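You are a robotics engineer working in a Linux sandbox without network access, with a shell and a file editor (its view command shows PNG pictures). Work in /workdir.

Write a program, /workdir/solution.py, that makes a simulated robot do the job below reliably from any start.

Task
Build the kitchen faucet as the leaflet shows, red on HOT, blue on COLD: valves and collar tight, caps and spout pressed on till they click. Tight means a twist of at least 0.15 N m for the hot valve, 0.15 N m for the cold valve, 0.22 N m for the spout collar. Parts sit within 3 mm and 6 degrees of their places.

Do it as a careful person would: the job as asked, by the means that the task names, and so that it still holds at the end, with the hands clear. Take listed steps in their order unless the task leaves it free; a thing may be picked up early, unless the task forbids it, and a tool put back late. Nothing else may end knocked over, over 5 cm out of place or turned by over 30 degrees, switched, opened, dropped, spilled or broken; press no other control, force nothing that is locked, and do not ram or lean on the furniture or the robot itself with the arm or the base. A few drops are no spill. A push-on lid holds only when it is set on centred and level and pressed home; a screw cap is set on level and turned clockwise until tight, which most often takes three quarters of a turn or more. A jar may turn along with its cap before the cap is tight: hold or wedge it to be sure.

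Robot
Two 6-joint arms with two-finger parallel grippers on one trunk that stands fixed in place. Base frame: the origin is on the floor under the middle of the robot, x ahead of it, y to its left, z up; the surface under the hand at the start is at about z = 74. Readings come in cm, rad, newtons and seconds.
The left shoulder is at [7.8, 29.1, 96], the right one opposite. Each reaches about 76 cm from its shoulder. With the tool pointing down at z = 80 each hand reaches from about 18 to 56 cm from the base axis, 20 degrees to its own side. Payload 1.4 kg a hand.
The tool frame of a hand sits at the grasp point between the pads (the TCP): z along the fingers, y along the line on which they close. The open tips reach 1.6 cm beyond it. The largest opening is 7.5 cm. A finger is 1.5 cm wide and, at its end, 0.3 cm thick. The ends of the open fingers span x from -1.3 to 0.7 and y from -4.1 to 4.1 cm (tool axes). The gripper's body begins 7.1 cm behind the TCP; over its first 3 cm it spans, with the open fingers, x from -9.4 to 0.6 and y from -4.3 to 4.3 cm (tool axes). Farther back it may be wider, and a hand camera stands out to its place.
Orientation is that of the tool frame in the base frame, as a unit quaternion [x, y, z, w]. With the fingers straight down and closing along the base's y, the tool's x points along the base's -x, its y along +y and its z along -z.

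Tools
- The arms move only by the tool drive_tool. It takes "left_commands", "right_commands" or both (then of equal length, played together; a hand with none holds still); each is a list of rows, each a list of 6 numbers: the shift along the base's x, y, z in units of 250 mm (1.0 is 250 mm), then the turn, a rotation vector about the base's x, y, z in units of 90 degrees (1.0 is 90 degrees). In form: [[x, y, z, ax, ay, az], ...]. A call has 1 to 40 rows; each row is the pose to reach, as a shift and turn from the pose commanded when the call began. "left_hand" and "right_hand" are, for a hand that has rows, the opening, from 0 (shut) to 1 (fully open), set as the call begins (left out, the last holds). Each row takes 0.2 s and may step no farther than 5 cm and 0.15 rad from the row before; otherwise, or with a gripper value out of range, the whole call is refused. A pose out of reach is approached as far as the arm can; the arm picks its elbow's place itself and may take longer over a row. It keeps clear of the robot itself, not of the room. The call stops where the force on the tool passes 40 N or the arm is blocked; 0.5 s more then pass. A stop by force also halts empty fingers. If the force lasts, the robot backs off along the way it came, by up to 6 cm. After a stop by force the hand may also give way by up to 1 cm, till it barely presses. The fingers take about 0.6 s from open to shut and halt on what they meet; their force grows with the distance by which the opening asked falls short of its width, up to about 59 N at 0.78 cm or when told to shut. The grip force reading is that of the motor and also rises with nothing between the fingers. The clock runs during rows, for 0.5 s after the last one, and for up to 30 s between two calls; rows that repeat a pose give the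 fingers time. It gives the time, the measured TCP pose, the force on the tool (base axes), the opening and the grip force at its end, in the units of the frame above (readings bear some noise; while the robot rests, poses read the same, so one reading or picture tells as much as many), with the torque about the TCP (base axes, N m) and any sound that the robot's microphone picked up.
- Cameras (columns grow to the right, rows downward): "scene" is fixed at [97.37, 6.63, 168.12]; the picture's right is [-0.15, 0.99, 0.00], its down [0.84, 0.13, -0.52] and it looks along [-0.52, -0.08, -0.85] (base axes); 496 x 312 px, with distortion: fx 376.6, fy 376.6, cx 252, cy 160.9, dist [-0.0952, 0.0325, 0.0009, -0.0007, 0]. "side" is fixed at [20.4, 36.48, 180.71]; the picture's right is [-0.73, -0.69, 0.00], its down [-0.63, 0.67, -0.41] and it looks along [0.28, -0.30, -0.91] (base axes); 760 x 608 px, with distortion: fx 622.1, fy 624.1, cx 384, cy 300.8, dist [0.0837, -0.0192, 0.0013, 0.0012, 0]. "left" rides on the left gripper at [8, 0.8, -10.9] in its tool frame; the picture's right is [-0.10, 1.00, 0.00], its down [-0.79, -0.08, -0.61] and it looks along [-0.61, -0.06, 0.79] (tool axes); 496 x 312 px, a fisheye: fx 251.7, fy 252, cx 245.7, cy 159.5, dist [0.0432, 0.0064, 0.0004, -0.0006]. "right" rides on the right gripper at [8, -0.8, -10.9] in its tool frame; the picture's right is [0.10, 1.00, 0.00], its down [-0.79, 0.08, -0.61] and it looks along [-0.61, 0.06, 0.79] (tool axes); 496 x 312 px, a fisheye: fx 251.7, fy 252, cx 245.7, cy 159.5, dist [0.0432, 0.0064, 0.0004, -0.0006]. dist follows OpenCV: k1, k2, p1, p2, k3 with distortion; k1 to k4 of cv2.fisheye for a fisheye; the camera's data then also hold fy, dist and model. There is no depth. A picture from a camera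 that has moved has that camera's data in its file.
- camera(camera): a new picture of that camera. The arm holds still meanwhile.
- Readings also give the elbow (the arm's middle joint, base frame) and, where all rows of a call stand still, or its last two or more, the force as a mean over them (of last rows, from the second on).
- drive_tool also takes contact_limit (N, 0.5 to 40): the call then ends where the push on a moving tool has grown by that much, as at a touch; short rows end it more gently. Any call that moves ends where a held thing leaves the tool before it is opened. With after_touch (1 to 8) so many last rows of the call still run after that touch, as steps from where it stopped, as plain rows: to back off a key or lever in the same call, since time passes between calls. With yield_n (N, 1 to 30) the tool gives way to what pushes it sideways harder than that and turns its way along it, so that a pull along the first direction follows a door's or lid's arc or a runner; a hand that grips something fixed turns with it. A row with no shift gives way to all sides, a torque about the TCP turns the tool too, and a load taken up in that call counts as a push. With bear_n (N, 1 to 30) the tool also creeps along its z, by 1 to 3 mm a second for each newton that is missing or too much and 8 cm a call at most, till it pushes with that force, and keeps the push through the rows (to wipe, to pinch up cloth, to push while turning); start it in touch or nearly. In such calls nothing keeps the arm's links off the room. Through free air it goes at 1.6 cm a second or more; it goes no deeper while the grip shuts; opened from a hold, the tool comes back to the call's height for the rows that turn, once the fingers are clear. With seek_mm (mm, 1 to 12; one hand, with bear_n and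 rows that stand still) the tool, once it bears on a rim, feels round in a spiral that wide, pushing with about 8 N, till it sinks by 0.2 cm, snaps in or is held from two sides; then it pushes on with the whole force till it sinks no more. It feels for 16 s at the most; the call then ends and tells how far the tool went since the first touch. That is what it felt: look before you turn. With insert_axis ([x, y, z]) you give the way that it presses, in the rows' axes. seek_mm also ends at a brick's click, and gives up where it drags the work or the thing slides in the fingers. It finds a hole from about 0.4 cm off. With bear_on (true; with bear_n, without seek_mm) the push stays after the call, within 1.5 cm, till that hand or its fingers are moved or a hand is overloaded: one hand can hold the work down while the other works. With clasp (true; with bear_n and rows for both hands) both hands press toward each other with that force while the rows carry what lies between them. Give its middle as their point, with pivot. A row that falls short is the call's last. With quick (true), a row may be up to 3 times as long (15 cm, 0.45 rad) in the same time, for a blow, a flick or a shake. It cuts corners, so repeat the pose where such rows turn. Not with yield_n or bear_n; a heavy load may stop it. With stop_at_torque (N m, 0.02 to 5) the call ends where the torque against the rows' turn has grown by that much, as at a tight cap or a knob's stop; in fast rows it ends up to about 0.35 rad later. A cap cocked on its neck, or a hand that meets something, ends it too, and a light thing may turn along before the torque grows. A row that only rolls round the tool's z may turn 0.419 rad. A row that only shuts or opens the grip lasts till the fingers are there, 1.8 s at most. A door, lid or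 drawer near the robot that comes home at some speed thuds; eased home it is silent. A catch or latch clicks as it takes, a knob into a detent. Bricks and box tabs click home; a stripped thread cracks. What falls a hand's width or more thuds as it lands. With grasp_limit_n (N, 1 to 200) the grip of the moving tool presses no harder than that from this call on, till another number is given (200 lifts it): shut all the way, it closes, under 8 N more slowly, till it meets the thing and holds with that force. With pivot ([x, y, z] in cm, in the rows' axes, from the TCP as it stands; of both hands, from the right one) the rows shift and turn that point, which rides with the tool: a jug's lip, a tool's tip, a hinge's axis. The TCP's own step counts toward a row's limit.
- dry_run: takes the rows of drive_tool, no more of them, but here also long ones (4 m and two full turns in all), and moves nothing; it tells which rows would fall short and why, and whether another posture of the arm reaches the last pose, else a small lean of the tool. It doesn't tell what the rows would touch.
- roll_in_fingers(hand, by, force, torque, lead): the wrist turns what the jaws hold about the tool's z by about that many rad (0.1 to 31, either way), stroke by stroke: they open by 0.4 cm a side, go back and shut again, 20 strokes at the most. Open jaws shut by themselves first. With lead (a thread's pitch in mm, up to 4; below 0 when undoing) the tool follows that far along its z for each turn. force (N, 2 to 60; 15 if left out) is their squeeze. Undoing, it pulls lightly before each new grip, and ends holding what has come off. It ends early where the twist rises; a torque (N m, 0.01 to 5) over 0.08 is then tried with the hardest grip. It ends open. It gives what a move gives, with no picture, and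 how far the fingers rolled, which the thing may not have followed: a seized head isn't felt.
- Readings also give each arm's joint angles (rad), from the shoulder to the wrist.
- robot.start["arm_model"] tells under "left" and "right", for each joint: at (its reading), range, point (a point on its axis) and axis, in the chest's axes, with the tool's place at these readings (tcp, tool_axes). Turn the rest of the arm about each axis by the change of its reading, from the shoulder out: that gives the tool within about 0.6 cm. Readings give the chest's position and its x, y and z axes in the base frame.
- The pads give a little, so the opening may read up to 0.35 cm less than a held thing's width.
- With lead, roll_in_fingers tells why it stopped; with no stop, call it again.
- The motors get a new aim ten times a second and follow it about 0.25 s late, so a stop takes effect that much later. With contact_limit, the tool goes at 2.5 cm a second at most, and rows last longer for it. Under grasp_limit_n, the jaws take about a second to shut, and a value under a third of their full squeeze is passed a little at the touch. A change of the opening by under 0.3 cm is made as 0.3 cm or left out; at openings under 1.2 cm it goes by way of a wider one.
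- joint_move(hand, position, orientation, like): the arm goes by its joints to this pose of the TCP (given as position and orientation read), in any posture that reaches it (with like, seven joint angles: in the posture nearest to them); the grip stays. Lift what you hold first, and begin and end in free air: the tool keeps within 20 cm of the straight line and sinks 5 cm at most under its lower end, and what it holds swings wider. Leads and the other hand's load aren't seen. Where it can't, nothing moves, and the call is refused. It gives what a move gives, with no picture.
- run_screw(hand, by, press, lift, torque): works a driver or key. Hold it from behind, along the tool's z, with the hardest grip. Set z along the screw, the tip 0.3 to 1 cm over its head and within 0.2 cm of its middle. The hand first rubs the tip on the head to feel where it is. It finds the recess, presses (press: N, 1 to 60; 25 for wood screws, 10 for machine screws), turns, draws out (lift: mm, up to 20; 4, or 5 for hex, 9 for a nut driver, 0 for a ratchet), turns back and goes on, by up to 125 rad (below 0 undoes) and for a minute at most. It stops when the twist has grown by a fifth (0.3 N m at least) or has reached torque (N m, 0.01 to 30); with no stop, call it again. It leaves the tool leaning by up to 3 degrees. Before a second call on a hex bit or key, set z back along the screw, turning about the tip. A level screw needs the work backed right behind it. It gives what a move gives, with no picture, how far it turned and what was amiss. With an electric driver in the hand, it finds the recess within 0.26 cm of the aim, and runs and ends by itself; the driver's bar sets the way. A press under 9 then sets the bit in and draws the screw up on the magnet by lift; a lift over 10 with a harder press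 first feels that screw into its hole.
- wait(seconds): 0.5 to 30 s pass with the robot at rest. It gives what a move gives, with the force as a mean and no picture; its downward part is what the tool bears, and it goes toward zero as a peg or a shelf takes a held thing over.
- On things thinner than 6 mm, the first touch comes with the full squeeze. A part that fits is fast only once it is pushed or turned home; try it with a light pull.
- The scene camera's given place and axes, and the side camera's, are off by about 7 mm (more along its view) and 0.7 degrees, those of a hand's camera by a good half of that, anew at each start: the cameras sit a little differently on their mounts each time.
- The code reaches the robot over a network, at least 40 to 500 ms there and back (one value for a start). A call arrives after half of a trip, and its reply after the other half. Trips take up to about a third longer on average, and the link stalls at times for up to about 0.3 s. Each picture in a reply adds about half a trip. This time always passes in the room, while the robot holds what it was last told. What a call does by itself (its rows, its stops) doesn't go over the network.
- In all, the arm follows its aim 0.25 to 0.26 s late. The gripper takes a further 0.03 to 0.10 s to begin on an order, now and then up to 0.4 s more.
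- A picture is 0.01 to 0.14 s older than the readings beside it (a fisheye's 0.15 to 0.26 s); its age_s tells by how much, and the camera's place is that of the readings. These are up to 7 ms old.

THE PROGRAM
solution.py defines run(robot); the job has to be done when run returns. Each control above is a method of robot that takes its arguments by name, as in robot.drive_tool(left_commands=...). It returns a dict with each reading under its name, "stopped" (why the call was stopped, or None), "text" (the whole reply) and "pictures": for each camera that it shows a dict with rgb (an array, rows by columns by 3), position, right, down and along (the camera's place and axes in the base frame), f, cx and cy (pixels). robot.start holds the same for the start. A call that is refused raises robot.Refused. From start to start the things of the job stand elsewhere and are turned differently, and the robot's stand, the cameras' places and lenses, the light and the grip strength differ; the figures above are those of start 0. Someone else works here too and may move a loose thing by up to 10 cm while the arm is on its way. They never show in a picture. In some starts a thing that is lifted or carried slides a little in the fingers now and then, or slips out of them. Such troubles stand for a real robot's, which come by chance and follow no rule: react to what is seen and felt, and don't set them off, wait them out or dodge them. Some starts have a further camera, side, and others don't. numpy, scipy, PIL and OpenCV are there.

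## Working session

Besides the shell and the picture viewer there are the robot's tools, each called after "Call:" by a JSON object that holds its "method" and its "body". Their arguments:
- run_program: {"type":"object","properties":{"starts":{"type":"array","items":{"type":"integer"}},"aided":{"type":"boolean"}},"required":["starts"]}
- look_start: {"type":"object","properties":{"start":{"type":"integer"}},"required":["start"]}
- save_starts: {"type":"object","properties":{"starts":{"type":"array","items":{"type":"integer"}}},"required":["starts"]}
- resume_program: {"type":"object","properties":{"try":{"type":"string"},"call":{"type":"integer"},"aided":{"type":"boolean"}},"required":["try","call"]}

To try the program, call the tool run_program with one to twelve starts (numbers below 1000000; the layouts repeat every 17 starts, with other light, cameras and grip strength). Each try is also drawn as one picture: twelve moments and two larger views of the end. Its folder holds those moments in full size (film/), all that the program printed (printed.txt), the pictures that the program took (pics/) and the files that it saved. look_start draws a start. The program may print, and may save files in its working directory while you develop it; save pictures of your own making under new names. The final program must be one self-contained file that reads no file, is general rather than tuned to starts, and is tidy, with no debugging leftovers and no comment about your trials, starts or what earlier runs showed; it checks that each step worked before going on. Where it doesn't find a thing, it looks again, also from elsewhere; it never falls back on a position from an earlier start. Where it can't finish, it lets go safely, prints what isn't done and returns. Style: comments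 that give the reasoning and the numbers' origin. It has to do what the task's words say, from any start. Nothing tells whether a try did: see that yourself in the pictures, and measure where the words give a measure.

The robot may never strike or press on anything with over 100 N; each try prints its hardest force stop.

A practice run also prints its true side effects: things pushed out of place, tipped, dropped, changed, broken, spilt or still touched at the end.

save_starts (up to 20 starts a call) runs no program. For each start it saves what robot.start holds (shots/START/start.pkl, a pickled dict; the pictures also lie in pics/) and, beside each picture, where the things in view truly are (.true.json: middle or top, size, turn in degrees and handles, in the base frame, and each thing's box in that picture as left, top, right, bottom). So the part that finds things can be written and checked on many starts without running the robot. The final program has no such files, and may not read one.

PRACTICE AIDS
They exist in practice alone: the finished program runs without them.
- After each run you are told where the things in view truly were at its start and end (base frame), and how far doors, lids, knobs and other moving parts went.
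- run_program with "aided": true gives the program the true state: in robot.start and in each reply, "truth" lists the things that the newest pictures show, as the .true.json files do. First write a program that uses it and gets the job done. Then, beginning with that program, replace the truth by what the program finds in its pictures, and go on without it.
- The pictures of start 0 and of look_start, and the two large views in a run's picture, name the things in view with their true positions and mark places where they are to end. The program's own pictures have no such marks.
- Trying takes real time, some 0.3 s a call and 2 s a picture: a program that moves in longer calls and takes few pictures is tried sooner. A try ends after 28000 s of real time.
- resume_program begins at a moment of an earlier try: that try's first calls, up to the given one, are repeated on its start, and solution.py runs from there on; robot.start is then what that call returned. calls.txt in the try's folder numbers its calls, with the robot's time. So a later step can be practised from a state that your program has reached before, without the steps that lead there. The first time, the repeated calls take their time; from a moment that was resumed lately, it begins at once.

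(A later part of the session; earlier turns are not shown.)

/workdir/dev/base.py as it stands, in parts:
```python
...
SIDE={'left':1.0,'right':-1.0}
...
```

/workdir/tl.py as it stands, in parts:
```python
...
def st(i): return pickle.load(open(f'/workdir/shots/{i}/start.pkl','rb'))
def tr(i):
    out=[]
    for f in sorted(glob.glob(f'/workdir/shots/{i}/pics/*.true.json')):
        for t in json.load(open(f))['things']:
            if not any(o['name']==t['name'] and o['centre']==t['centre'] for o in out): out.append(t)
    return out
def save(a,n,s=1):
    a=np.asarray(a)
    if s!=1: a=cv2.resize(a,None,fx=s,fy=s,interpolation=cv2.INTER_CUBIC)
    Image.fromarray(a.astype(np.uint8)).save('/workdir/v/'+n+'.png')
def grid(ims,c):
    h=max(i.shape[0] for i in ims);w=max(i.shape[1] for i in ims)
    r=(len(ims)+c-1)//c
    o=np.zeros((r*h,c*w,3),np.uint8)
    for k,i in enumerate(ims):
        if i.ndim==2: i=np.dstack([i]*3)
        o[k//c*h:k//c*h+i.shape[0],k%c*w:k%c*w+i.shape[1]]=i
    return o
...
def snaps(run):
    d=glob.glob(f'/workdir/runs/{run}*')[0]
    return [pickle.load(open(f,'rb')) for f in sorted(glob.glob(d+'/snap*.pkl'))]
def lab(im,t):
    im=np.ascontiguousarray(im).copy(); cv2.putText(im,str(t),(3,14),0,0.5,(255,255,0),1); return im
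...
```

```bash
cd /workdir; cat dev/x.py; cat dev/base.py
```

```text
import pickle
np.set_printoptions(precision=2,suppress=True,linewidth=160)
FAU=shift(38.49,5.01,0); HOT=FAU@shift(0,10.15); COLD=FAU@shift(0,-10.15)
class XRig(Rig):
    n=0
    def call(s,name,**k):
        r=Rig.call(s,name,**k); s.n+=1
        if r.get('truth'): s.truth=r['truth']
        return r
def lying(c,yaw,L):
    T=shift(*c)@spin(Z,math.radians(yaw))@spin(Y,math.pi/2)@spin(Z,math.pi); return T@shift(z=-L/2)
def tpose(t):
    c=t['centre']; L=t['size'][2]
    if t['tilt']>60: return lying(c,t['yaw'],L)
    return shift(c[0],c[1],t['foot_top_z'][0])@spin(Z,math.radians(t['yaw']))
class XB:
    def __init__(s,robot):
        s.rig=XRig(robot); s.rig.truth=robot.start.get('truth'); s.L=Arm(s.rig,'left'); s.R=Arm(s.rig,'right')
        s.L.errors[:6]=[-1.29,-0.01,0.33,0.31,-2.68,-1.11]; s.R.errors[:6]=[0.51,-0.03,0.53,-0.39,1.51,1.03]
        if not s.rig.truth: s.rig.call('camera',camera='side')
    def find(s,name,near=None):
        L=[t for t in s.rig.truth if t['name']==name]
        if not L: return None
        return L[0] if near is None else min(L,key=lambda t:distance(t['centre'][:2],near[:2]))
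    def solids(s,skip=None):
        o=[block(FAU,5,15,74,77.1),block(FAU,3,13,74,78.6),drum(HOT,1.6,74,80.3),drum(COLD,1.6,74,80.3),drum(FAU,.9,74,80.7),block(shift(40,63,0),60,10,0,200)]
        for t in s.rig.truth:
            if skip is not None and t['name']==skip['name'] and distance(t['centre'],skip['centre'])<1: continue
            n=t['name']; z=t['size']; T=tpose(t)
            if 'leaflet' in n: o.append(block(shift(*t['centre'])@spin(Z,math.radians(t['yaw']))@spin(X,-math.atan2(19.3,26.5)),21,.5,-16.5,16.5))
            elif 'board' in n or 'swan' in n: o.append(block(T,z[0]/2,z[1]/2,0,z[2] if 'swan' in n else 1.0))
            else: o.append(drum(T,z[1]/2,0,z[2]))
        return o
    def go(s,a,T,skip=None,load=None,**k):
        ok=a.drive(route(a,a.pose,T,s.solids(skip),load),step=3.5,turn=.14,**k)
        if not ok: print('GO FAIL',a.rig.readings['stopped'],[l for l in a.rig.readings['text'].split('\n') if 'reach' in l])
    def rep(s,a,tag,name=None):
        r=s.rig.readings; p=place_of(a.pose); t=s.find(name,p) if name else None; h=a.name
        extra=[l for l in r['text'].split('\n') if not l.startswith(('clock','left_','right_','chest','left joints','right joints','stops so'))]
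        print(f'[{s.rig.n}] {tag}:',p,'F',r[h+'_force'],'T',r[h+'_ft_torque'],'w',r[h+'_gripper_width'],r[h+'_grasp_force'],'|',t and (t['centre'],t['yaw'],t['tilt']),*extra)
    def snap(s,cam,tag=''):
        r=s.rig.call('camera',camera=cam)
        rec=dict(cam=cam,tag=tag,n=s.rig.n,pic=r['pictures'][cam],r={k:v for k,v in s.rig.readings.items() if k not in('pictures','text')},truth=r.get('truth'))
        pickle.dump(rec,open(f'snap{s.rig.n:04d}_{cam}.pkl','wb'))
    def plan(s,a,t,goal,h,pad,w,tilts,azs=None,pref=0,gaz=None):
        P=tpose(t); azs=np.radians(np.arange(0,360,10) if azs is None else azs); tl=np.radians(tilts)
        G=shift(z=h)@pointing(azs[None,:],tl[:,None]+0*azs[None,:])@shift(-pad[0],0,-pad[1]); S=s.solids(t)
        c1=sum(strain(a,raised(P@G,z),w,S) for z in(0,3,6))
        if t['tilt']>60: c1=c1+20*(P@G)[...,2,1]**2
        c2=sum(strain(a,raised(goal@G,z),w,S) for z in(0,4,8))
        c=c1.min(1)+c2.min(1)+.5*(tl-math.radians(pref))**2; k=np.argmin(c); i=np.argmin(c1[k]+.01*solve_joints(a.side,P@G[k])[0][:,5]**2); j=np.argmin(c2[k]+.01*solve_joints(a.side,goal@G[k])[0][:,5]**2)
        print('plan',t['name'],'tilt',tilts[k],'az',round(math.degrees(azs[i])),round(math.degrees(azs[j])),'cost',round(c1[k,i],2),round(c2[k,j],2))
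        return P@G[k,i],goal@G[k,j]
    def pick(s,a,t,T,w,force=30,shut=0):
        s.go(a,raised(T,6),opening=w); s.snap(a.name,'pre'); t2=s.find(t['name'],t['centre'])
        if distance(t2['centre'],t['centre'])>.5: print('MOVED',t2); return False
        a.drive(raised(T,1)); a.settle(raised(T,1)); a.nudge([0,0,-1]); s.rep(a,'at',t['name'])
        a.hold_still(6,opening=shut,grasp_limit_n=force); s.rep(a,'shut',t['name']); s.snap(a.name,'shut')
        a.nudge([0,0,6]); s.rep(a,'up',t['name']); return True
    def servo(s,a,name,goal,off=(0,0)):
        for i in range(4):
            t=s.find(name,place_of(a.pose)); e=goal[:2,3]+off-t['centre'][:2]
            if np.linalg.norm(e)<.08 or np.linalg.norm(e)>1.5: break
            a.nudge(np.r_[e*.8,0])
    def seek(s,a,mm=4,n=8): a.hold_still(3,bear_n=n,seek_mm=mm,insert_axis=[0,0,-1])
    def park(s,a): s.go(a,shift(27,32*a.side,101)@pointing(0,.15))
def twist(b,a,name,c,h,w,tilt,az0,span,n,torque,force=60,pad=(0,1.0),**k):
    T=lambda az,z=h: c@shift(z=z)@pointing(az,tilt)@shift(-pad[0],0,-pad[1])
    for i in range(n):
        a.drive([T(z) for z in np.linspace(az0-span,az0,8)[1:]] if i else T(az0),opening=w); a.settle(T(az0),.1)
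        a.hold_still(5,opening=0,grasp_limit_n=force); b.rep(a,'grip',name)
        ok=a.drive([T(z) for z in np.linspace(az0,az0-span,12)[1:]],stop_at_torque=torque,**k); b.rep(a,'turn',name)
        a.hold_still(3,opening=w)
        if not ok: break
def put(b,a,n,src,goal,z,h,pad,w,force,tilts=np.arange(-30,41,5),azs=None,pref=0,off=(0,0),shut=0):
    for tr in range(2):
        t=b.find(n,src); T,T2=b.plan(a,t,goal@shift(z=z),h,pad,w,tilts,azs,pref)
        if b.pick(a,t,T,w,force,shut): break
    t=b.find(n,place_of(a.pose)); b.go(a,raised(T2,4),skip=t,load=np.array([[0,0,pad[1]+h-1,2.]])); a.drive(raised(T2,.6)); a.settle(raised(T2,.6)); b.rep(a,'over',n)
    b.servo(a,n,goal,off); b.rep(a,'servo',n); b.snap(a.name,'over')
def down(b,a,n,steps,d=.5,F=8):
    for i in range(steps):
        a.nudge([0,0,-d],step=.15); b.rep(a,'down',n)
        if a.reading('force')[2]>F: break
def leave(b,a,n,w):
    b.snap(a.name,'in'); a.aim=a.read_pose(); a.hold_still(2,opening=w); b.rep(a,'open',n); a.nudge([0,0,5]); b.snap(a.name,'off'); b.rep(a,'off',n)
def tol(b,a,n,goal,offs,depth=1.2,seek=5,F=8,base=(0,0)):
    T0=a.pose
    for off in offs:
        a.drive(T0); a.settle(T0); b.servo(a,n,goal,np.add(off,base)); t0=b.find(n,place_of(a.pose)); z0=t0['centre'][2]
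        a.nudge([0,0,-depth],step=.15); t=b.find(n,place_of(a.pose)); s=f"{b.rig.n} off {np.array(t0['centre'][:2])-goal[:2,3]-base} plain: sank {z0-t['centre'][2]:.1f} at {np.array(t['centre'][:2])-goal[:2,3]} tilt {t['tilt']} F {a.reading('force')}"
        if z0-t['centre'][2]<depth-.35 and seek:
            c=b.rig.readings['clock']; b.seek(a,seek,F); t=b.find(n,place_of(a.pose)); s+=f" | seek {b.rig.readings['clock']-c:.0f}s sank {z0-t['centre'][2]:.1f} at {np.array(t['centre'][:2])-goal[:2,3]} tilt {t['tilt']} F {a.reading('force')} {[l for l in b.rig.readings['text'].split(chr(10)) if 'went' in l or 'heard' in l or 'stopped' in l]}"
        print(s); a.nudge([0,0,T0[2,3]-a.to_true(a.aim)[2,3]+.5],step=.5); 
        if a.width<.2: print('lost'); return
        a.aim=a.read_pose()
    a.drive(T0); a.settle(T0); b.servo(a,n,goal,base)

def screw(b,a,n,c,h,w,az0,tilt=.25,span=2.09,N=14):
    T=lambda az,z=0: c@shift(z=h+z)@pointing(az,tilt)@shift(0,0,-1)
    tot=0
    for i in range(N):
        a.drive([T(z) for z in np.linspace(az0-span,az0,8)[1:]] if i else T(az0),opening=w)
        a.hold_still(1,opening=0,grasp_limit_n=60); y0=b.find(n)['yaw']
        ok=a.drive([T(z,-.35) for z in np.linspace(az0,az0-span,20)[1:]],stop_at_torque=.4); t=b.find(n); tot+=(y0-t['yaw']+30)%360-30
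        print(b.rig.n,tot,t['centre'],a.reading('ft_torque'),a.reading('force'),a.width,b.rig.readings['stopped'] or '')
        if not ok:
            for k in range(3): a.nudge([0,0,0],[0,0,-.05],rest=2); print('  ',b.find(n)['yaw'],a.reading('ft_torque'),a.width,b.rig.readings.get('sound',''))
            a.aim=a.read_pose()
        a.hold_still(1,opening=w)
        if not ok: break
    a.nudge([0,0,8])
import math, time, pickle, os
import numpy as np, cv2
from scipy.spatial.transform import Rotation as Rot
from scipy.optimize import least_squares
np.set_printoptions(precision=2,suppress=True,linewidth=160)
TABLE=74.0
UP=np.array([0,0,1.0])
SIDE={'left':1.0,'right':-1.0}
LIM=np.array([[-2.583,3.019],[-1.536,2.059],[0.035,3.054],[-1.536,1.536],[0.035,3.107],[-2.059,2.059]])
def unit(v):
    v=np.asarray(v,float); return v/np.linalg.norm(v)
def rot(axis,a): return Rot.from_rotvec(unit(axis)*a).as_matrix()
def rotz(a): return rot([0,0,1],a)
def rvec(R): return Rot.from_matrix(R).as_rotvec()
def rmat(v): return Rot.from_rotvec(v).as_matrix()
DOWN=np.diag([-1.0,1,-1])
FORE=math.hypot(24.5,6.0); FOREA=math.atan2(6.0,24.5)
def fk(hand,q):
    s=SIDE[hand]
    R=rotz(-s*q[0]); p=np.array([6,30*s,96.0])+R@[2,0,0]
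    R=R@rot([0,1,0],q[1]); p=p+R@[0,0,26.4]
    R=R@rot([0,1,0],q[2]-np.pi/2); p=p+R@[24.5,0,6]
    R=R@rot([0,1,0],q[3]-np.pi/2); p=p+R@[0,0,-7.4]
    R=R@rot([s,0,0],q[4]-np.pi/2)@rot([0,0,s],q[5])@DOWN
    return p+R@[4.4,0,16.63],R
def ik(hand,p,R):
    """joint angles, and the stretch left in the arm (cm)"""
    s=SIDE[hand]
    w=np.asarray(p)-R@[4.4,0,16.63]-[6,30*s,96.0]
    az=math.atan2(w[1],w[0]); Rl=rotz(-az)@R@DOWN
    u=Rl[:,2]
    b=-math.asin(np.clip(u[1],-1,1)); pitch=math.atan2(u[0],u[2])
    Rr=(rot([0,1,0],pitch)@rot([1,0,0],b)).T@Rl
    roll=math.atan2(Rr[1,0],Rr[0,0])
    r=math.hypot(w[0],w[1])-2+7.4*math.sin(pitch); h=w[2]+7.4*math.cos(pitch)
    d=math.hypot(r,h)
    c=np.clip((d*d-26.4**2-FORE**2)/(2*26.4*FORE),-1,1); e=math.acos(c)
    q2=math.atan2(r,h)-math.atan2(FORE*math.sin(e),26.4+FORE*c)
    q3=e+FOREA
    q4=pitch-q2-(q3-np.pi/2)+np.pi/2
    return np.array([-s*az,q2,q3,q4,s*b+np.pi/2,s*roll]),26.4+FORE-d
def margin(hand,p,R):
    q,left=ik(hand,p,R)
    return min(np.min(q-LIM[:,0]),np.min(LIM[:,1]-q)),left
def tool(az,tilt=0.0,roll=0.0):
    """fingers down, camera on the side opposite to az, leaning toward az by tilt, rolled about z"""
    return rotz(az)@rot([0,1,0],-tilt)@rotz(roll)@DOWN
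def pose(r,h): return np.array(r[h+'_position'],float),Rot.from_quat(r[h+'_orientation']).as_matrix()
def joints(r,h): return np.delete(np.array(r[h+'_joint angles']),2)
class Cam:
    def __init__(s,d):
        s.p=np.array(d['position'],float); M=np.array([d['right'],d['down'],d['along']],float).T
        u,_,vt=np.linalg.svd(M); s.R=u@vt
        s.fx=d['f']; s.fy=d.get('fy',d['f']); s.cx=d['cx']; s.cy=d['cy']
        s.k=np.array(d.get('dist',[0]*5),float); s.fish=d.get('model')=='fisheye'; s.rgb=d.get('rgb')
    def proj(s,P):
        X=(np.asarray(P,float)-s.p)@s.R; x,y,z=X[...,0],X[...,1],X[...,2]; k=s.k
        if s.fish:
            r=np.hypot(x,y)+1e-12; t=np.arctan2(r,z); t2=t*t
            m=t*(1+t2*(k[0]+t2*(k[1]+t2*(k[2]+t2*k[3]))))/r; u,v=x*m,y*m
        else:
            x,y=x/z,y/z; r2=x*x+y*y; m=1+r2*(k[0]+r2*(k[1]+r2*k[4]))
            u=x*m+2*k[2]*x*y+k[3]*(r2+2*x*x); v=y*m+k[2]*(r2+2*y*y)+2*k[3]*x*y
        return np.stack([s.cx+s.fx*u,s.cy+s.fy*v],-1)
    def ray(s,uv):
        uv=np.asarray(uv,float); u=(uv[...,0]-s.cx)/s.fx; v=(uv[...,1]-s.cy)/s.fy; k=s.k
        if s.fish:
            d=np.hypot(u,v)+1e-12; t=d.copy()
            for _ in range(8):
                t2=t*t; t=d/(1+t2*(k[0]+t2*(k[1]+t2*(k[2]+t2*k[3]))))
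            X=np.stack([u/d*np.sin(t),v/d*np.sin(t),np.cos(t)],-1)
        else:
            x,y=u.copy(),v.copy()
            for _ in range(10):
                r2=x*x+y*y; m=1+r2*(k[0]+r2*(k[1]+r2*k[4]))
                x,y=(u-2*k[2]*x*y-k[3]*(r2+2*x*x))/m,(v-k[2]*(r2+2*y*y)-2*k[3]*x*y)/m
            X=np.stack([x,y,np.ones_like(x)],-1); X/=np.linalg.norm(X,axis=-1,keepdims=True)
        return X@s.R.T
    def plane(s,uv,z):
        d=s.ray(uv); return s.p+d*((z-s.p[2])/d[...,2])[...,None]
class Bot:
    def __init__(s,robot):
        s.robot=robot; s.r=robot.start; s.cmd={h:pose(s.r,h) for h in SIDE}; s.n=0; s.log=[]; s.truth=s.r.get('truth')
    def call(s,name,**k):
        r=getattr(s.robot,name)(**k); s.n+=1
        if 'clock' in r: s.r=r
        if r.get('truth'): s.truth=r['truth']
        return r
    def pose(s,h): return pose(s.r,h)
    def move(s,h,p=None,R=None,grip=None,step=3.0,turn=0.12,hold=0,**k):
        p0,R0=s.cmd[h]; p=p0 if p is None else np.asarray(p,float); R=R0 if R is None else R
        d=p-p0; w=rvec(R@R0.T)
        n=max(1,math.ceil(np.linalg.norm(d)/step),math.ceil(np.linalg.norm(w)/turn))
        if n+hold>40:
            s.move(h,p0+d/2,rmat(w/2)@R0,grip,step,turn,**k); 
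            return s.move(h,p,R,grip,step,turn,hold,**k)
        rows=[list(map(float,np.r_[d*t/25,w*t/(np.pi/2)])) for t in list(np.arange(1,n+1)/n)+[1]*hold]
        k[h+'_commands']=rows
        if grip is not None: k[h+'_hand']=float(np.clip(grip/7.5,0,1))
        r=s.call('drive_tool',**k)
        s.cmd[h]=(p,R) if not r['stopped'] else s.pose(h)
        return r
    def show(s,h,tag=''):
        p,R=s.pose(h); r=s.r
        print(f'[{s.n}] {tag} t={r["clock"]}',h,'p',p,'err',p-s.cmd[h][0],'rerr',np.degrees(rvec(R@s.cmd[h][1].T)),'F',r[h+'_force'],'T',r[h+'_ft_torque'],'w',r[h+'_gripper_width'],r[h+'_grasp_force'],r['stopped'] or '',r.get('sound',''))
    def snap(s,cam,tag=''):
        r=s.call('camera',camera=cam); d=r['pictures'][cam]
        rec=dict(cam=cam,tag=tag,n=s.n,pic=d,r={k:v for k,v in s.r.items() if k not in('pictures','text')},truth=r.get('truth'))
        pickle.dump(rec,open(f'snap{s.n:04d}_{cam}.pkl','wb'))
        return Cam(d)
```

```bash
cd /workdir; cat dev/ba.py; cat dev/f7.py; cat dev/em.py
```

```text
import sys; sys.path.insert(0,'/workdir')
from tl import *
import copy
from scipy.sparse import lil_matrix
def samp(F,uv):
    sh=uv.shape[:-1]; u=uv.reshape(-1,sh[-1],2).astype(np.float32)
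    return cv2.remap(F,u[...,0],u[...,1],cv2.INTER_LINEAR,borderMode=cv2.BORDER_REPLICATE).reshape(sh+F.shape[2:])
def feats(rgb):
    f=cv2.GaussianBlur(rgb.astype(np.float32),(0,0),0.6)
    return {'w':f[...,0]-f[...,2],'l':f.mean(2),'y':(f[...,0]+f[...,1])/2-f[...,2],'g':f[...,1],'b':-f[...,2]}
def seg(a,b,out,n):
    t=((np.arange(n)+.5)/n)[:,None]; a=np.array(a,float);b=np.array(b,float)
    return a+(b-a)*t,np.tile(unit(b-a),(n,1)),np.tile(out,(n,1))
def box_sil(c,yaw,hx,hy,z0,z1,eye,dens=1.0,ns=None):
    R=rotz(yaw); e=(eye-[c[0],c[1],0])@R; o=[]
    for ax,s in((0,1),(0,-1),(1,1),(1,-1)):
        h=[hx,hy]; n=np.zeros(3); n[ax]=s; a=n*h[ax]; t=np.zeros(3); t[1-ax]=h[1-ax]
        z=z0 if e[ax]*s>h[ax] else z1
        o.append(seg(a-t*.95+UP*z,a+t*.95+UP*z,n,ns[ax]))
    P,T,D=[np.concatenate(x) for x in zip(*o)]
    return P@R.T+[c[0],c[1],0],T@R.T,D@R.T
def ring(c,r,sg,n=16,a=None):
    if a is None: a=np.arange(n)*2*np.pi/n
    D=np.c_[np.cos(a),np.sin(a),0*a]; return c+r*D,np.c_[-D[:,1],D[:,0],0*a],D*sg
def measure(F,cam,P,T,D,L,mask=None):
    uv=cam.proj(P); t=cam.proj(P+.01*T)-uv; n=np.c_[t[:,1],-t[:,0]]; n/=np.linalg.norm(n,axis=1)[:,None]+1e-12
    n*=np.sign(((cam.proj(P+.01*D)-uv)*n).sum(1))[:,None]
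    s=np.arange(-L-1,L+1.01,.5); X=uv[:,None]+s[None,:,None]*n[:,None]
    v=samp(F,X); g=v[:,:-4]-v[:,4:]; s=s[2:-2]
    k=np.clip(np.argmax(g*np.exp(-.5*(s/L)**2),1),1,len(s)-2); i=np.arange(len(k))
    a,b,c=g[i,k-1],g[i,k],g[i,k+1]
    d=s[k]+.5*np.clip(.5*(a-c)/np.minimum(a-2*b+c,-1e-6),-1,1)
    H,W=F.shape; q=uv+d[:,None]*n
    ok=(b>5)&(q[:,0]>3)&(q[:,0]<W-4)&(q[:,1]>3)&(q[:,1]<H-4)&(k>1)&(k<len(s)-2)
    if mask is not None: ok&=samp(mask,q[:,None])[:,0]<.01
    return q,n,ok
def moved(c,x):
    d=copy.copy(c); d.p=c.p+x[:3]; d.R=rmat(x[3:]/57.3)@c.R; return d
def gmask(S,cam):
    im=np.array([s['pic']['rgb'].max(2) for s in S if s['cam']==cam]).astype(np.float32)
    m=(np.percentile(im,85,axis=0)<85).astype(np.uint8); m[:110]=0
    return cv2.dilate(m,np.ones((9,9))).astype(np.float32)
G0=dict(x=38.5,y=5,yaw=0,hx=5,hy=15,zb=77,sy=10.15,zs=80.2,ro=1.6,ri=1.05,zp=80.2,rp=.6,sx=0,vy=0,py=0,rc=1.0,zc=75.5,zv=75.,zsb=75.,z0=74.3,z1=74.3,z2=74.2,z3=74.3)
def scene(G,truth,eye):
    o=[]; R=rotz(np.radians(G['yaw'])); c=np.array([G['x'],G['y'],0])
    o.append(('w',box_sil(c,np.radians(G['yaw']),G['hx'],G['hy'],G['z0'],G['zb'],eye,ns=(30,12))))
    for s in(1,-1):
        q=c+R@[G['sx'],s*G['sy'],G['zs']]; a=math.atan2(*(q-eye)[1::-1])
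        o.append(('y',ring(q,G['ro'],1,a=a+np.linspace(-1.4,1.4,12))))
        o.append(('g',ring(q,G['ri'],-1)))
    o.append(('g',ring(c+R@[G['sx'],0,G['zp']],G['rp'],-1,10)))
    for t in truth:
        n=t['name']; q=np.array(t['centre'])
        if n=='valve board': o.append(('w',box_sil(q,np.radians(t['yaw']+G['vy']),7,4,G['z1'],G['zv'],eye,ns=(8,14))))
        if n=='spout board': o.append(('w',box_sil(q,np.radians(t['yaw']+G['py']),7.5,10,G['z1'],G['zsb'],eye,ns=(12,12))))
        if n=='jumper washer':
            a=math.atan2(*(eye-q)[1::-1]); o.append(('y',ring([q[0],q[1],G['z3']],.95,1,a=a+np.linspace(-1.5,1.5,8))))
        if n=='hot index cap' or n=='cold index cap':
            a=math.atan2(*(eye-q)[1::-1]); k='w' if n[0]=='h' else 'w-'
            for z,aa in((G['z2'],a),(G['zc'],a+np.pi)):
                P,T,D=ring([q[0],q[1],z],G['rc'],1 if n[0]=='h' else -1,a=aa+np.linspace(-1.4,1.4,7)); o.append(('w',(P,T,D)))
    return o
def solve(S,G,free,masks,Ls=(14,10,6,4,3,2,2)):
    C=[Cam(s['pic']) for s in S]; F=[feats(c.rgb) for c in C]; X=np.zeros((len(S),6))
    for it,L in enumerate(Ls):
        fr=free if L<7 else free[:3]
        H=np.zeros((len(fr)+6*len(S),)*2); g=np.zeros(len(H)); st=[]
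        for j,s in enumerate(S):
            c=moved(C[j],X[j]); eye=c.p; sc=scene(G,s['truth'],eye)
            M=[measure(F[j][k],c,*m,L,masks.get(s['cam'])) for k,m in sc]
            q,n,ok=[np.concatenate(x) for x in zip(*M)]
            def res(G,x): return ((moved(C[j],x).proj(np.concatenate([m[0] for k,m in scene(G,s['truth'],eye)]))-q)*n).sum(1)[ok]
            r=res(G,X[j]); J=[(res({**G,f:G[f]+1e-3},X[j])-r)/1e-3 for f in fr]+[(res(G,X[j]+1e-3*e)-r)/1e-3 for e in np.eye(6)]
            J=np.array(J).T; J[abs(J)>500]=0; w=1/(1+(r/(L/4))**2)/max(.25,(L/4)**2)/2
            idx=list(range(len(fr)))+list(range(len(fr)+6*j,len(fr)+6*j+6))
            H[np.ix_(idx,idx)]+=J.T@(J*w[:,None]); g[idx]+=J.T@(w*r)
            pr=1/np.array([1,1,1,3,3,3.])**2; k=idx[-6:]; H[k,k]+=pr; g[k]+=pr*X[j]
            st.append((ok.sum(),np.median(abs(r))))
        H[range(len(fr)),range(len(fr))]+=1
        d=-np.linalg.solve(H,g)
        for f,v in zip(fr,d): G[f]+=v
        X+=d[len(fr):].reshape(-1,6)
    return G,X,[moved(c,x) for c,x in zip(C,X)],st
if __name__=='__main__':
    S=snaps('005'); masks={h:gmask(S,h) for h in SIDE}; S=S[9:]
    G,X,C,stt=solve(S,dict(G0),[k for k in G0 if k not in('zv','zsb')],masks,(16,14,12,10,8,6,4,3,3,2,2))
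    print({k:round(float(v),2) for k,v in G.items()})
    for s,x,c,t in zip(S,X,C,stt):
        if s['cam'] in SIDE:
            h=s['cam']; p,R=pose(s['r'],h); c0=Cam(s['pic']); dR=rmat(x[3:]/57.3)
            0 and print(h[0],s['n'],x,'tcp',c.p+dR@(p-c0.p)-p,'tool',x[3:]@R,t[0],round(t[1],2))
    pickle.dump((S,X),open('/workdir/v/ba8.pkl','wb'))
    o=[]
    for s,c in list(zip(S,C))[1::8]:
        im=big(c.rgb,1.5)
        for k,m in scene(G,s['truth'],c.p): draw(im,c,m[0],1.5)
        o.append(im)
    save(grid(o,2),'g1')
def touch(b,a,n):
    for i in range(6):
        a.nudge([0,0,-.2],step=.1); b.rep(a,'touch',n)
        if a.reading('force')[2]>3: break
def run(robot):
    b=XB(robot); a=b.R; b.park(b.L)
    n='spout seal'; t=b.find(n); T,T2=b.plan(a,t,FAU@shift(z=80.6),.3,(0,1.4),4.8,[15,20,25])
    b.go(a,raised(T,6),opening=4.6); a.drive(raised(T,.4)); a.settle(raised(T,.4)); touch(b,a,n); a.nudge([0,0,a.pose[2,3]-a.to_true(a.aim)[2,3]+.05]); b.rep(a,'back',n)
    for w in(3.4,3.1,2.8): a.hold_still(3,opening=w); b.rep(a,'shut',n); b.snap('right',str(w))
    a.nudge([0,0,3]); b.rep(a,'up',n); b.go(a,raised(T2,3),skip=b.find(n)); a.drive(raised(T2,.5)); b.servo(a,n,FAU); b.rep(a,'over',n); b.snap('right','over')
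    a.hold_still(3,opening=3.1); b.rep(a,'3.1',n); b.snap('right','3.1')
    tol(b,a,n,FAU,[(0,0),(.15,0),(0,.15)],1.4,0)
    down(b,a,n,3,.5,6); leave(b,a,n,4.6); b.park(a); a=b.L
    n='jumper washer'; put(b,a,n,[23.4,30.3],HOT,80.3,2.0,(0,1.0),2.6,40,pref=15)
    tol(b,a,n,HOT,[(0,0),(.1,0),(0,.2),(-.2,0),(0,-.3)],1.3,0); down(b,a,n,2,.5,6); leave(b,a,n,1.6)
    n='hot valve'
    for tr in range(2):
        t=b.find(n); T,T2=b.plan(a,t,HOT@shift(z=80.3),5.3,(-.3,.6),2.6,np.arange(-80,81,5))
        if b.pick(a,t,T,2.6,60): break
    a.nudge([0,0,8]); b.go(a,raised(T2,5),skip=b.find(n)); a.drive(raised(T2,1.7)); a.settle(raised(T2,1.7)); b.servo(a,n,HOT); b.rep(a,'servo',n)
    tol(b,a,n,HOT,[(0,0),(.1,0),(0,.2),(-.2,0),(0,-.3)],2.2,0); down(b,a,n,6,.5,5); leave(b,a,n,2.5)
    b.go(a,HOT@shift(z=90)@pointing(.7,.25),opening=4.2); screw(b,a,n,HOT,81.5,4.2,.7)
    n='valve shroud'; put(b,a,n,[25,18],HOT,86.2,1.9,(0,.8),5.8,40); down(b,a,n,1,3.8)
    tol(b,a,n,HOT,[(.1,0),(0,.2),(-.3,0),(0,-.4)],3.4,0); down(b,a,n,1,3); down(b,a,n,5); leave(b,a,n,5.5); b.park(a); a=b.R
    n='cross handle'; put(b,a,n,[25,-31],HOT,86.2,.8,(0,.9),7.5,60,azs=np.arange(0,360,90),pref=15)
    tol(b,a,n,HOT,[(0,0),(.1,0),(0,.2),(-.2,0),(0,-.3)],1.5,0); down(b,a,n,8,.5,6); leave(b,a,n,7.5)
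    n='hot index cap'; put(b,a,n,[21,-10],HOT,86.2,.75,(0,1.0),3.4,60)
    tol(b,a,n,HOT,[(0,0),(.1,0),(0,.2),(-.2,0),(0,-.3)],1.1,0);down(b,a,n,12,.4,15); leave(b,a,n,3.4)
import sys; sys.path.insert(0,'/workdir')
from tl import *
S,X=pickle.load(open('/workdir/v/ba8.pkl','rb'))
for h in SIDE:
    D=[(s,x) for s,x in zip(S,X) if s['cam']==h]
    Q=np.array([joints(s['r'],h) for s,x in D]); sg=np.sign(np.diff(Q,axis=0,prepend=Q[:1]))
    def grav(q):
        p,R=fk(h,q); c=p+R@[-4,0,-12]; a1=q[1]; a2=q[1]+q[2]-np.pi/2; a3=a2+q[3]-np.pi/2
        r1=26.4*np.sin(a1); r2=24.5*np.cos(a2)+6*np.sin(a2); r3=-12*np.sin(a3)
        return np.array([0,(r1+.7*r2+.3*r3)/30,(r2+.5*r3)/25,r3/12,-np.sin(q[4]-np.pi/2)*np.cos(a3),0])
    def res(v,use):
        o=[]
        for (s,x),q,g in zip(D,Q,sg):
            c=Cam(s['pic']); p,R=fk(h,q); cp=(c.p-p)@R; cR=R.T@c.R
            dq=v[:6]*('o' in use)+v[12:18]*grav(q)*('g' in use)+v[18:24]*g*('b' in use)+v[24:30]*(q-Q.mean(0))*('s' in use)
            p2,R2=fk(h,q+dq/57.3)
            cp2=p2+R2@(cp+v[6:9]); cR2=R2@rmat(v[9:12]/57.3)@cR
            tR=rmat(x[3:]/57.3)@c.R; tp=c.p+x[:3]
            e=np.r_[(cp2+cR2@[0,0,22])-(tp+tR@[0,0,22]),rvec(cR2@tR.T)*57.3]
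            o.append(e)
        return np.array(o)
    for use in('','o','og','ob','ogb','ogs','ogbs'):
        f=least_squares(lambda v:np.r_[(res(v,use)/[.05,.05,.05,.2,.2,.2]).ravel(),v/2],np.zeros(30),loss='soft_l1')
        r=res(f.x,use); print(h,use,'mad',1.48*np.median(abs(r),0),'std',r.std(0)); 
        if use in('o','ogb','ogbs'): print(f.x.reshape(-1,6))
```

View /workdir/start0/pics/000_side.png

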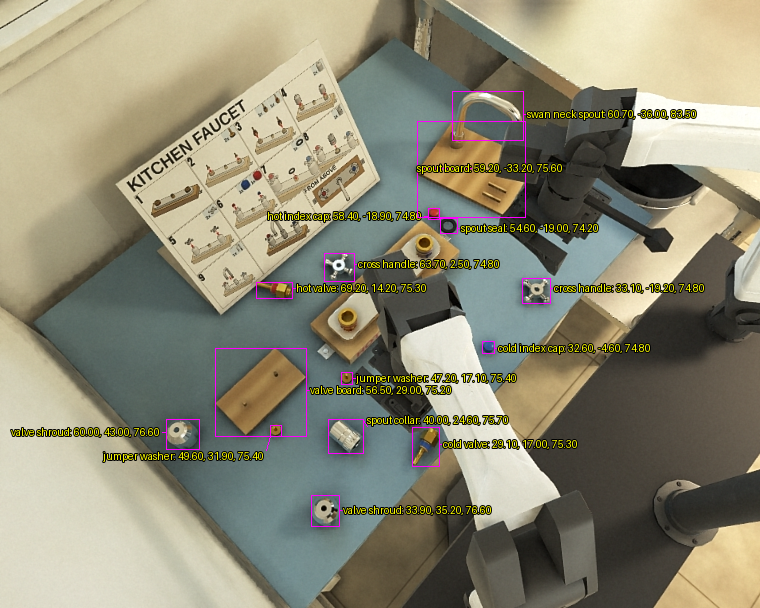

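```bash
cd /workdir; cat > /tmp/a.py <<'E'
from tl import *
S=snaps('004'); print(len(S),[(s['cam'],s['n']) for s in S])
ims=[s['pic']['rgb'] for s in S if s['cam'] in SIDE][:9]
save(grid(ims,3),'g1')
for i in range(17):
    s=st(i); print(i,list(s['pictures']), [ (t['name'][:9],round(t['centre'][0]),round(t['centre'][1])) for t in tr(i) if 'leaf' in t['name'] or 'board' in t['name']])
print(st(0).keys()); print({k:v for k,v in st(0)['pictures']['left'].items() if k!='rgb'})
E
python3 /tmp/a.py 2>&1 || PYTHONPATH=/workdir python3 /tmp/a.py
```

```text
27 [('left', 3), ('left', 5), ('left', 7), ('left', 9), ('left', 11), ('left', 13), ('left', 15), ('left', 17), ('left', 19), ('left', 21), ('left', 23), ('left', 25), ('left', 27), ('left', 29), ('left', 31), ('left', 33), ('left', 35), ('left', 37), ('right', 40), ('right', 42), ('right', 44), ('right', 46), ('right', 48), ('right', 50), ('right', 52), ('scene', 53), ('side', 54)]
0 ['scene', 'right', 'left', 'side'] [('valve boa', 56, 29), ('spout boa', 59, -33)]
1 ['scene', 'right', 'left', 'side'] [('spout boa', 43, -32), ('valve boa', 52, 29)]
2 ['scene', 'right', 'left', 'side'] [('valve boa', 42, 24), ('spout boa', 41, -36), ('faucet le', 66, 3)]
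3 ['scene', 'right', 'left', 'side'] [('spout boa', 48, -31), ('valve boa', 46, 24)]
4 ['scene', 'right', 'left', 'side'] [('spout boa', 38, -28), ('valve boa', 54, 34)]
5 ['scene', 'right', 'left', 'side'] [('valve boa', 56, 24)]
6 ['scene', 'right', 'left', 'side'] [('spout boa', 40, -24), ('valve boa', 55, 33)]
7 ['scene', 'right', 'left', 'side'] [('valve boa', 46, 24), ('spout boa', 51, -36)]
8 ['scene', 'right', 'left', 'side'] [('valve boa', 42, 34), ('spout boa', 47, -24), ('faucet le', 65, 18)]
9 ['scene', 'right', 'left', 'side'] [('valve boa', 54, 39), ('spout boa', 53, -26)]
10 ['scene', 'right', 'left', 'side'] [('valve boa', 51, 32), ('spout boa', 57, -22)]
11 ['scene', 'right', 'left', 'side'] []
12 ['scene', 'right', 'left', 'side'] [('spout boa', 48, -29), ('valve boa', 56, 34)]
13 ['scene', 'right', 'left', 'side'] [('valve boa', 56, 24)]
14 ['scene', 'right', 'left', 'side'] [('valve boa', 46, 29), ('spout boa', 47, -33), ('faucet le', 72, 13)]
15 ['scene', 'right', 'left', 'side'] [('valve boa', 46, 29), ('spout boa', 54, -30)]
16 ['scene', 'right', 'left', 'side'] [('spout boa', 55, -27), ('valve boa', 56, 34)]
dict_keys(['stopped', 'text', 'clock', 'left_position', 'left_orientation', 'left_force', 'left_ft_torque', 'left_gripper_width', 'left_grasp_force', 'left_joint angles', 'left_elbow', 'right_position', 'right_orientation', 'right_force', 'right_ft_torque', 'right_gripper_width', 'right_grasp_force', 'right_joint angles', 'right_elbow', 'chest position', 'chest axes', 'pictures', 'arm_model'])
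{'position': array([ 21.23,  16.91, 111.25]), 'right': array([ 0.1 ,  0.99, -0.01]), 'down': array([ 0.79, -0.08,  0.61]), 'along': array([ 0.61, -0.07, -0.79]), 'f': 251.7, 'cx': 245.7, 'cy': 159.5, 'fy': 252.0, 'dist': array([ 0.04,  0.01,  0.  , -0.  ]), 'model': 'fisheye', 'age_s': 0.22}
```

View /workdir/v/g1.png

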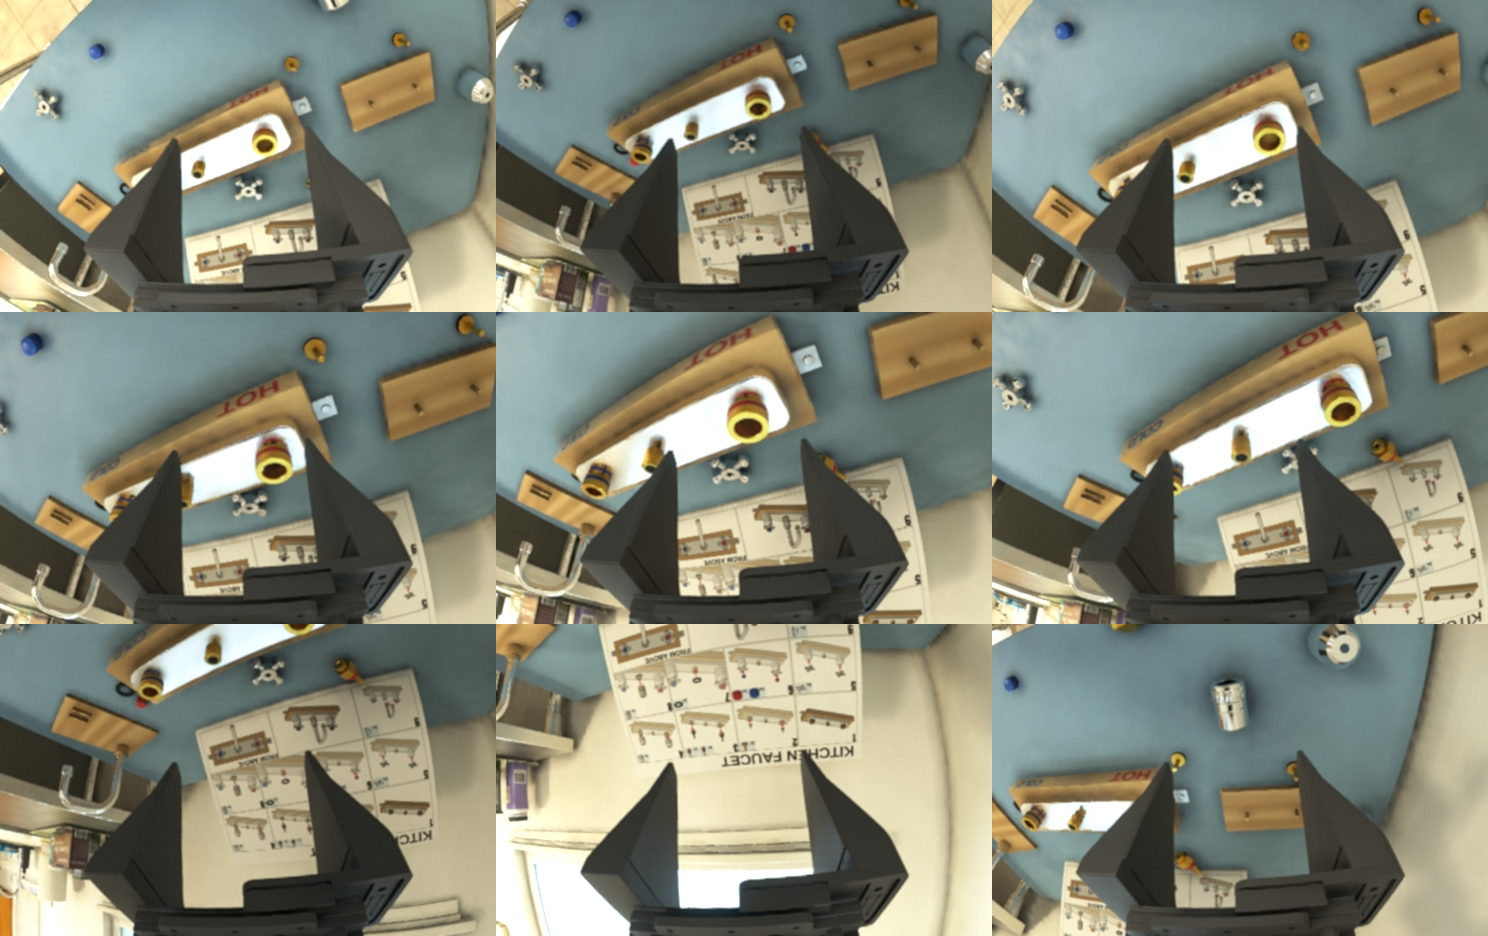

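```bash
cd /workdir; cat > /tmp/a.py <<'E'
from tl import *
save(grid([lab(st(i)['pictures']['scene']['rgb'][0:250,60:440],i) for i in range(17)],4),'g1')
save(grid([lab(st(i)['pictures']['left']['rgb'],i) for i in range(16)],4),'g2')
E
PYTHONPATH=/workdir python3 /tmp/a.py
```

```text
Traceback (most recent call last):
  File "/tmp/a.py", line 1, in <module>
    from tl import *
  File "/workdir/tl.py", line 1, in <module>
    import pickle,json,numpy as np,cv2,glob,os
ModuleNotFoundError: No module named 'cv2'
```

View /workdir/v/g1.png

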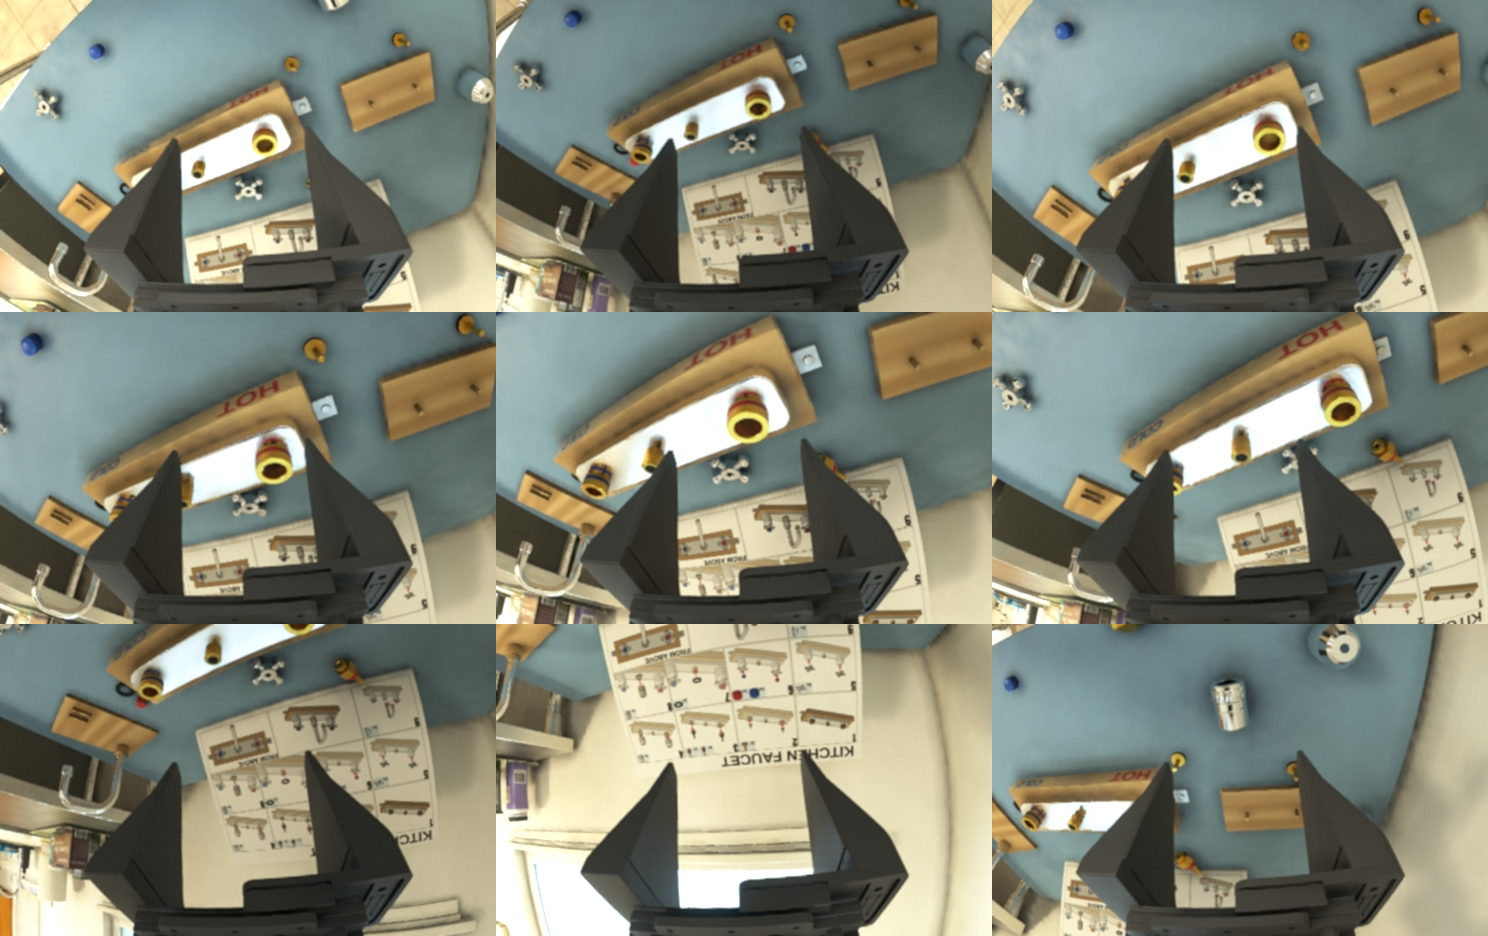

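View /workdir/v/g2.png

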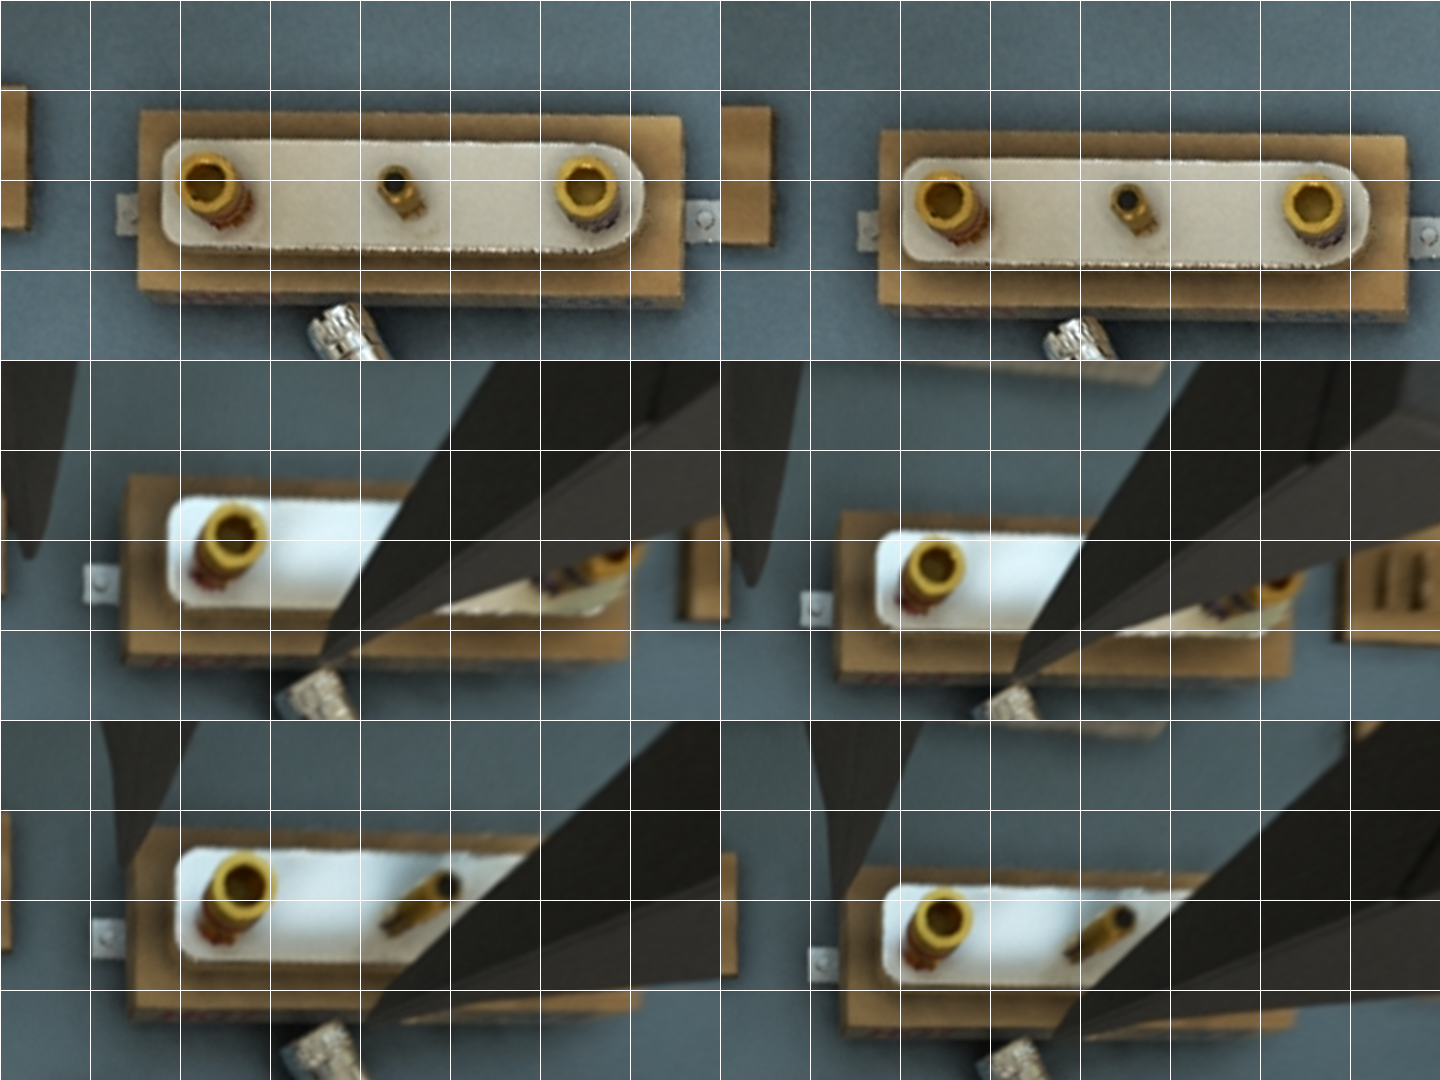

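```bash
cd /workdir; echo $PYTHONPATH; python3 - <<'E'
from tl import *
save(grid([lab(st(i)['pictures']['scene']['rgb'][0:250,60:440],i) for i in range(17)],4),'g1')
save(grid([lab(st(i)['pictures']['left']['rgb'],i) for i in range(16)],4),'g2',0.85)
E
```

```text
(no output)
```

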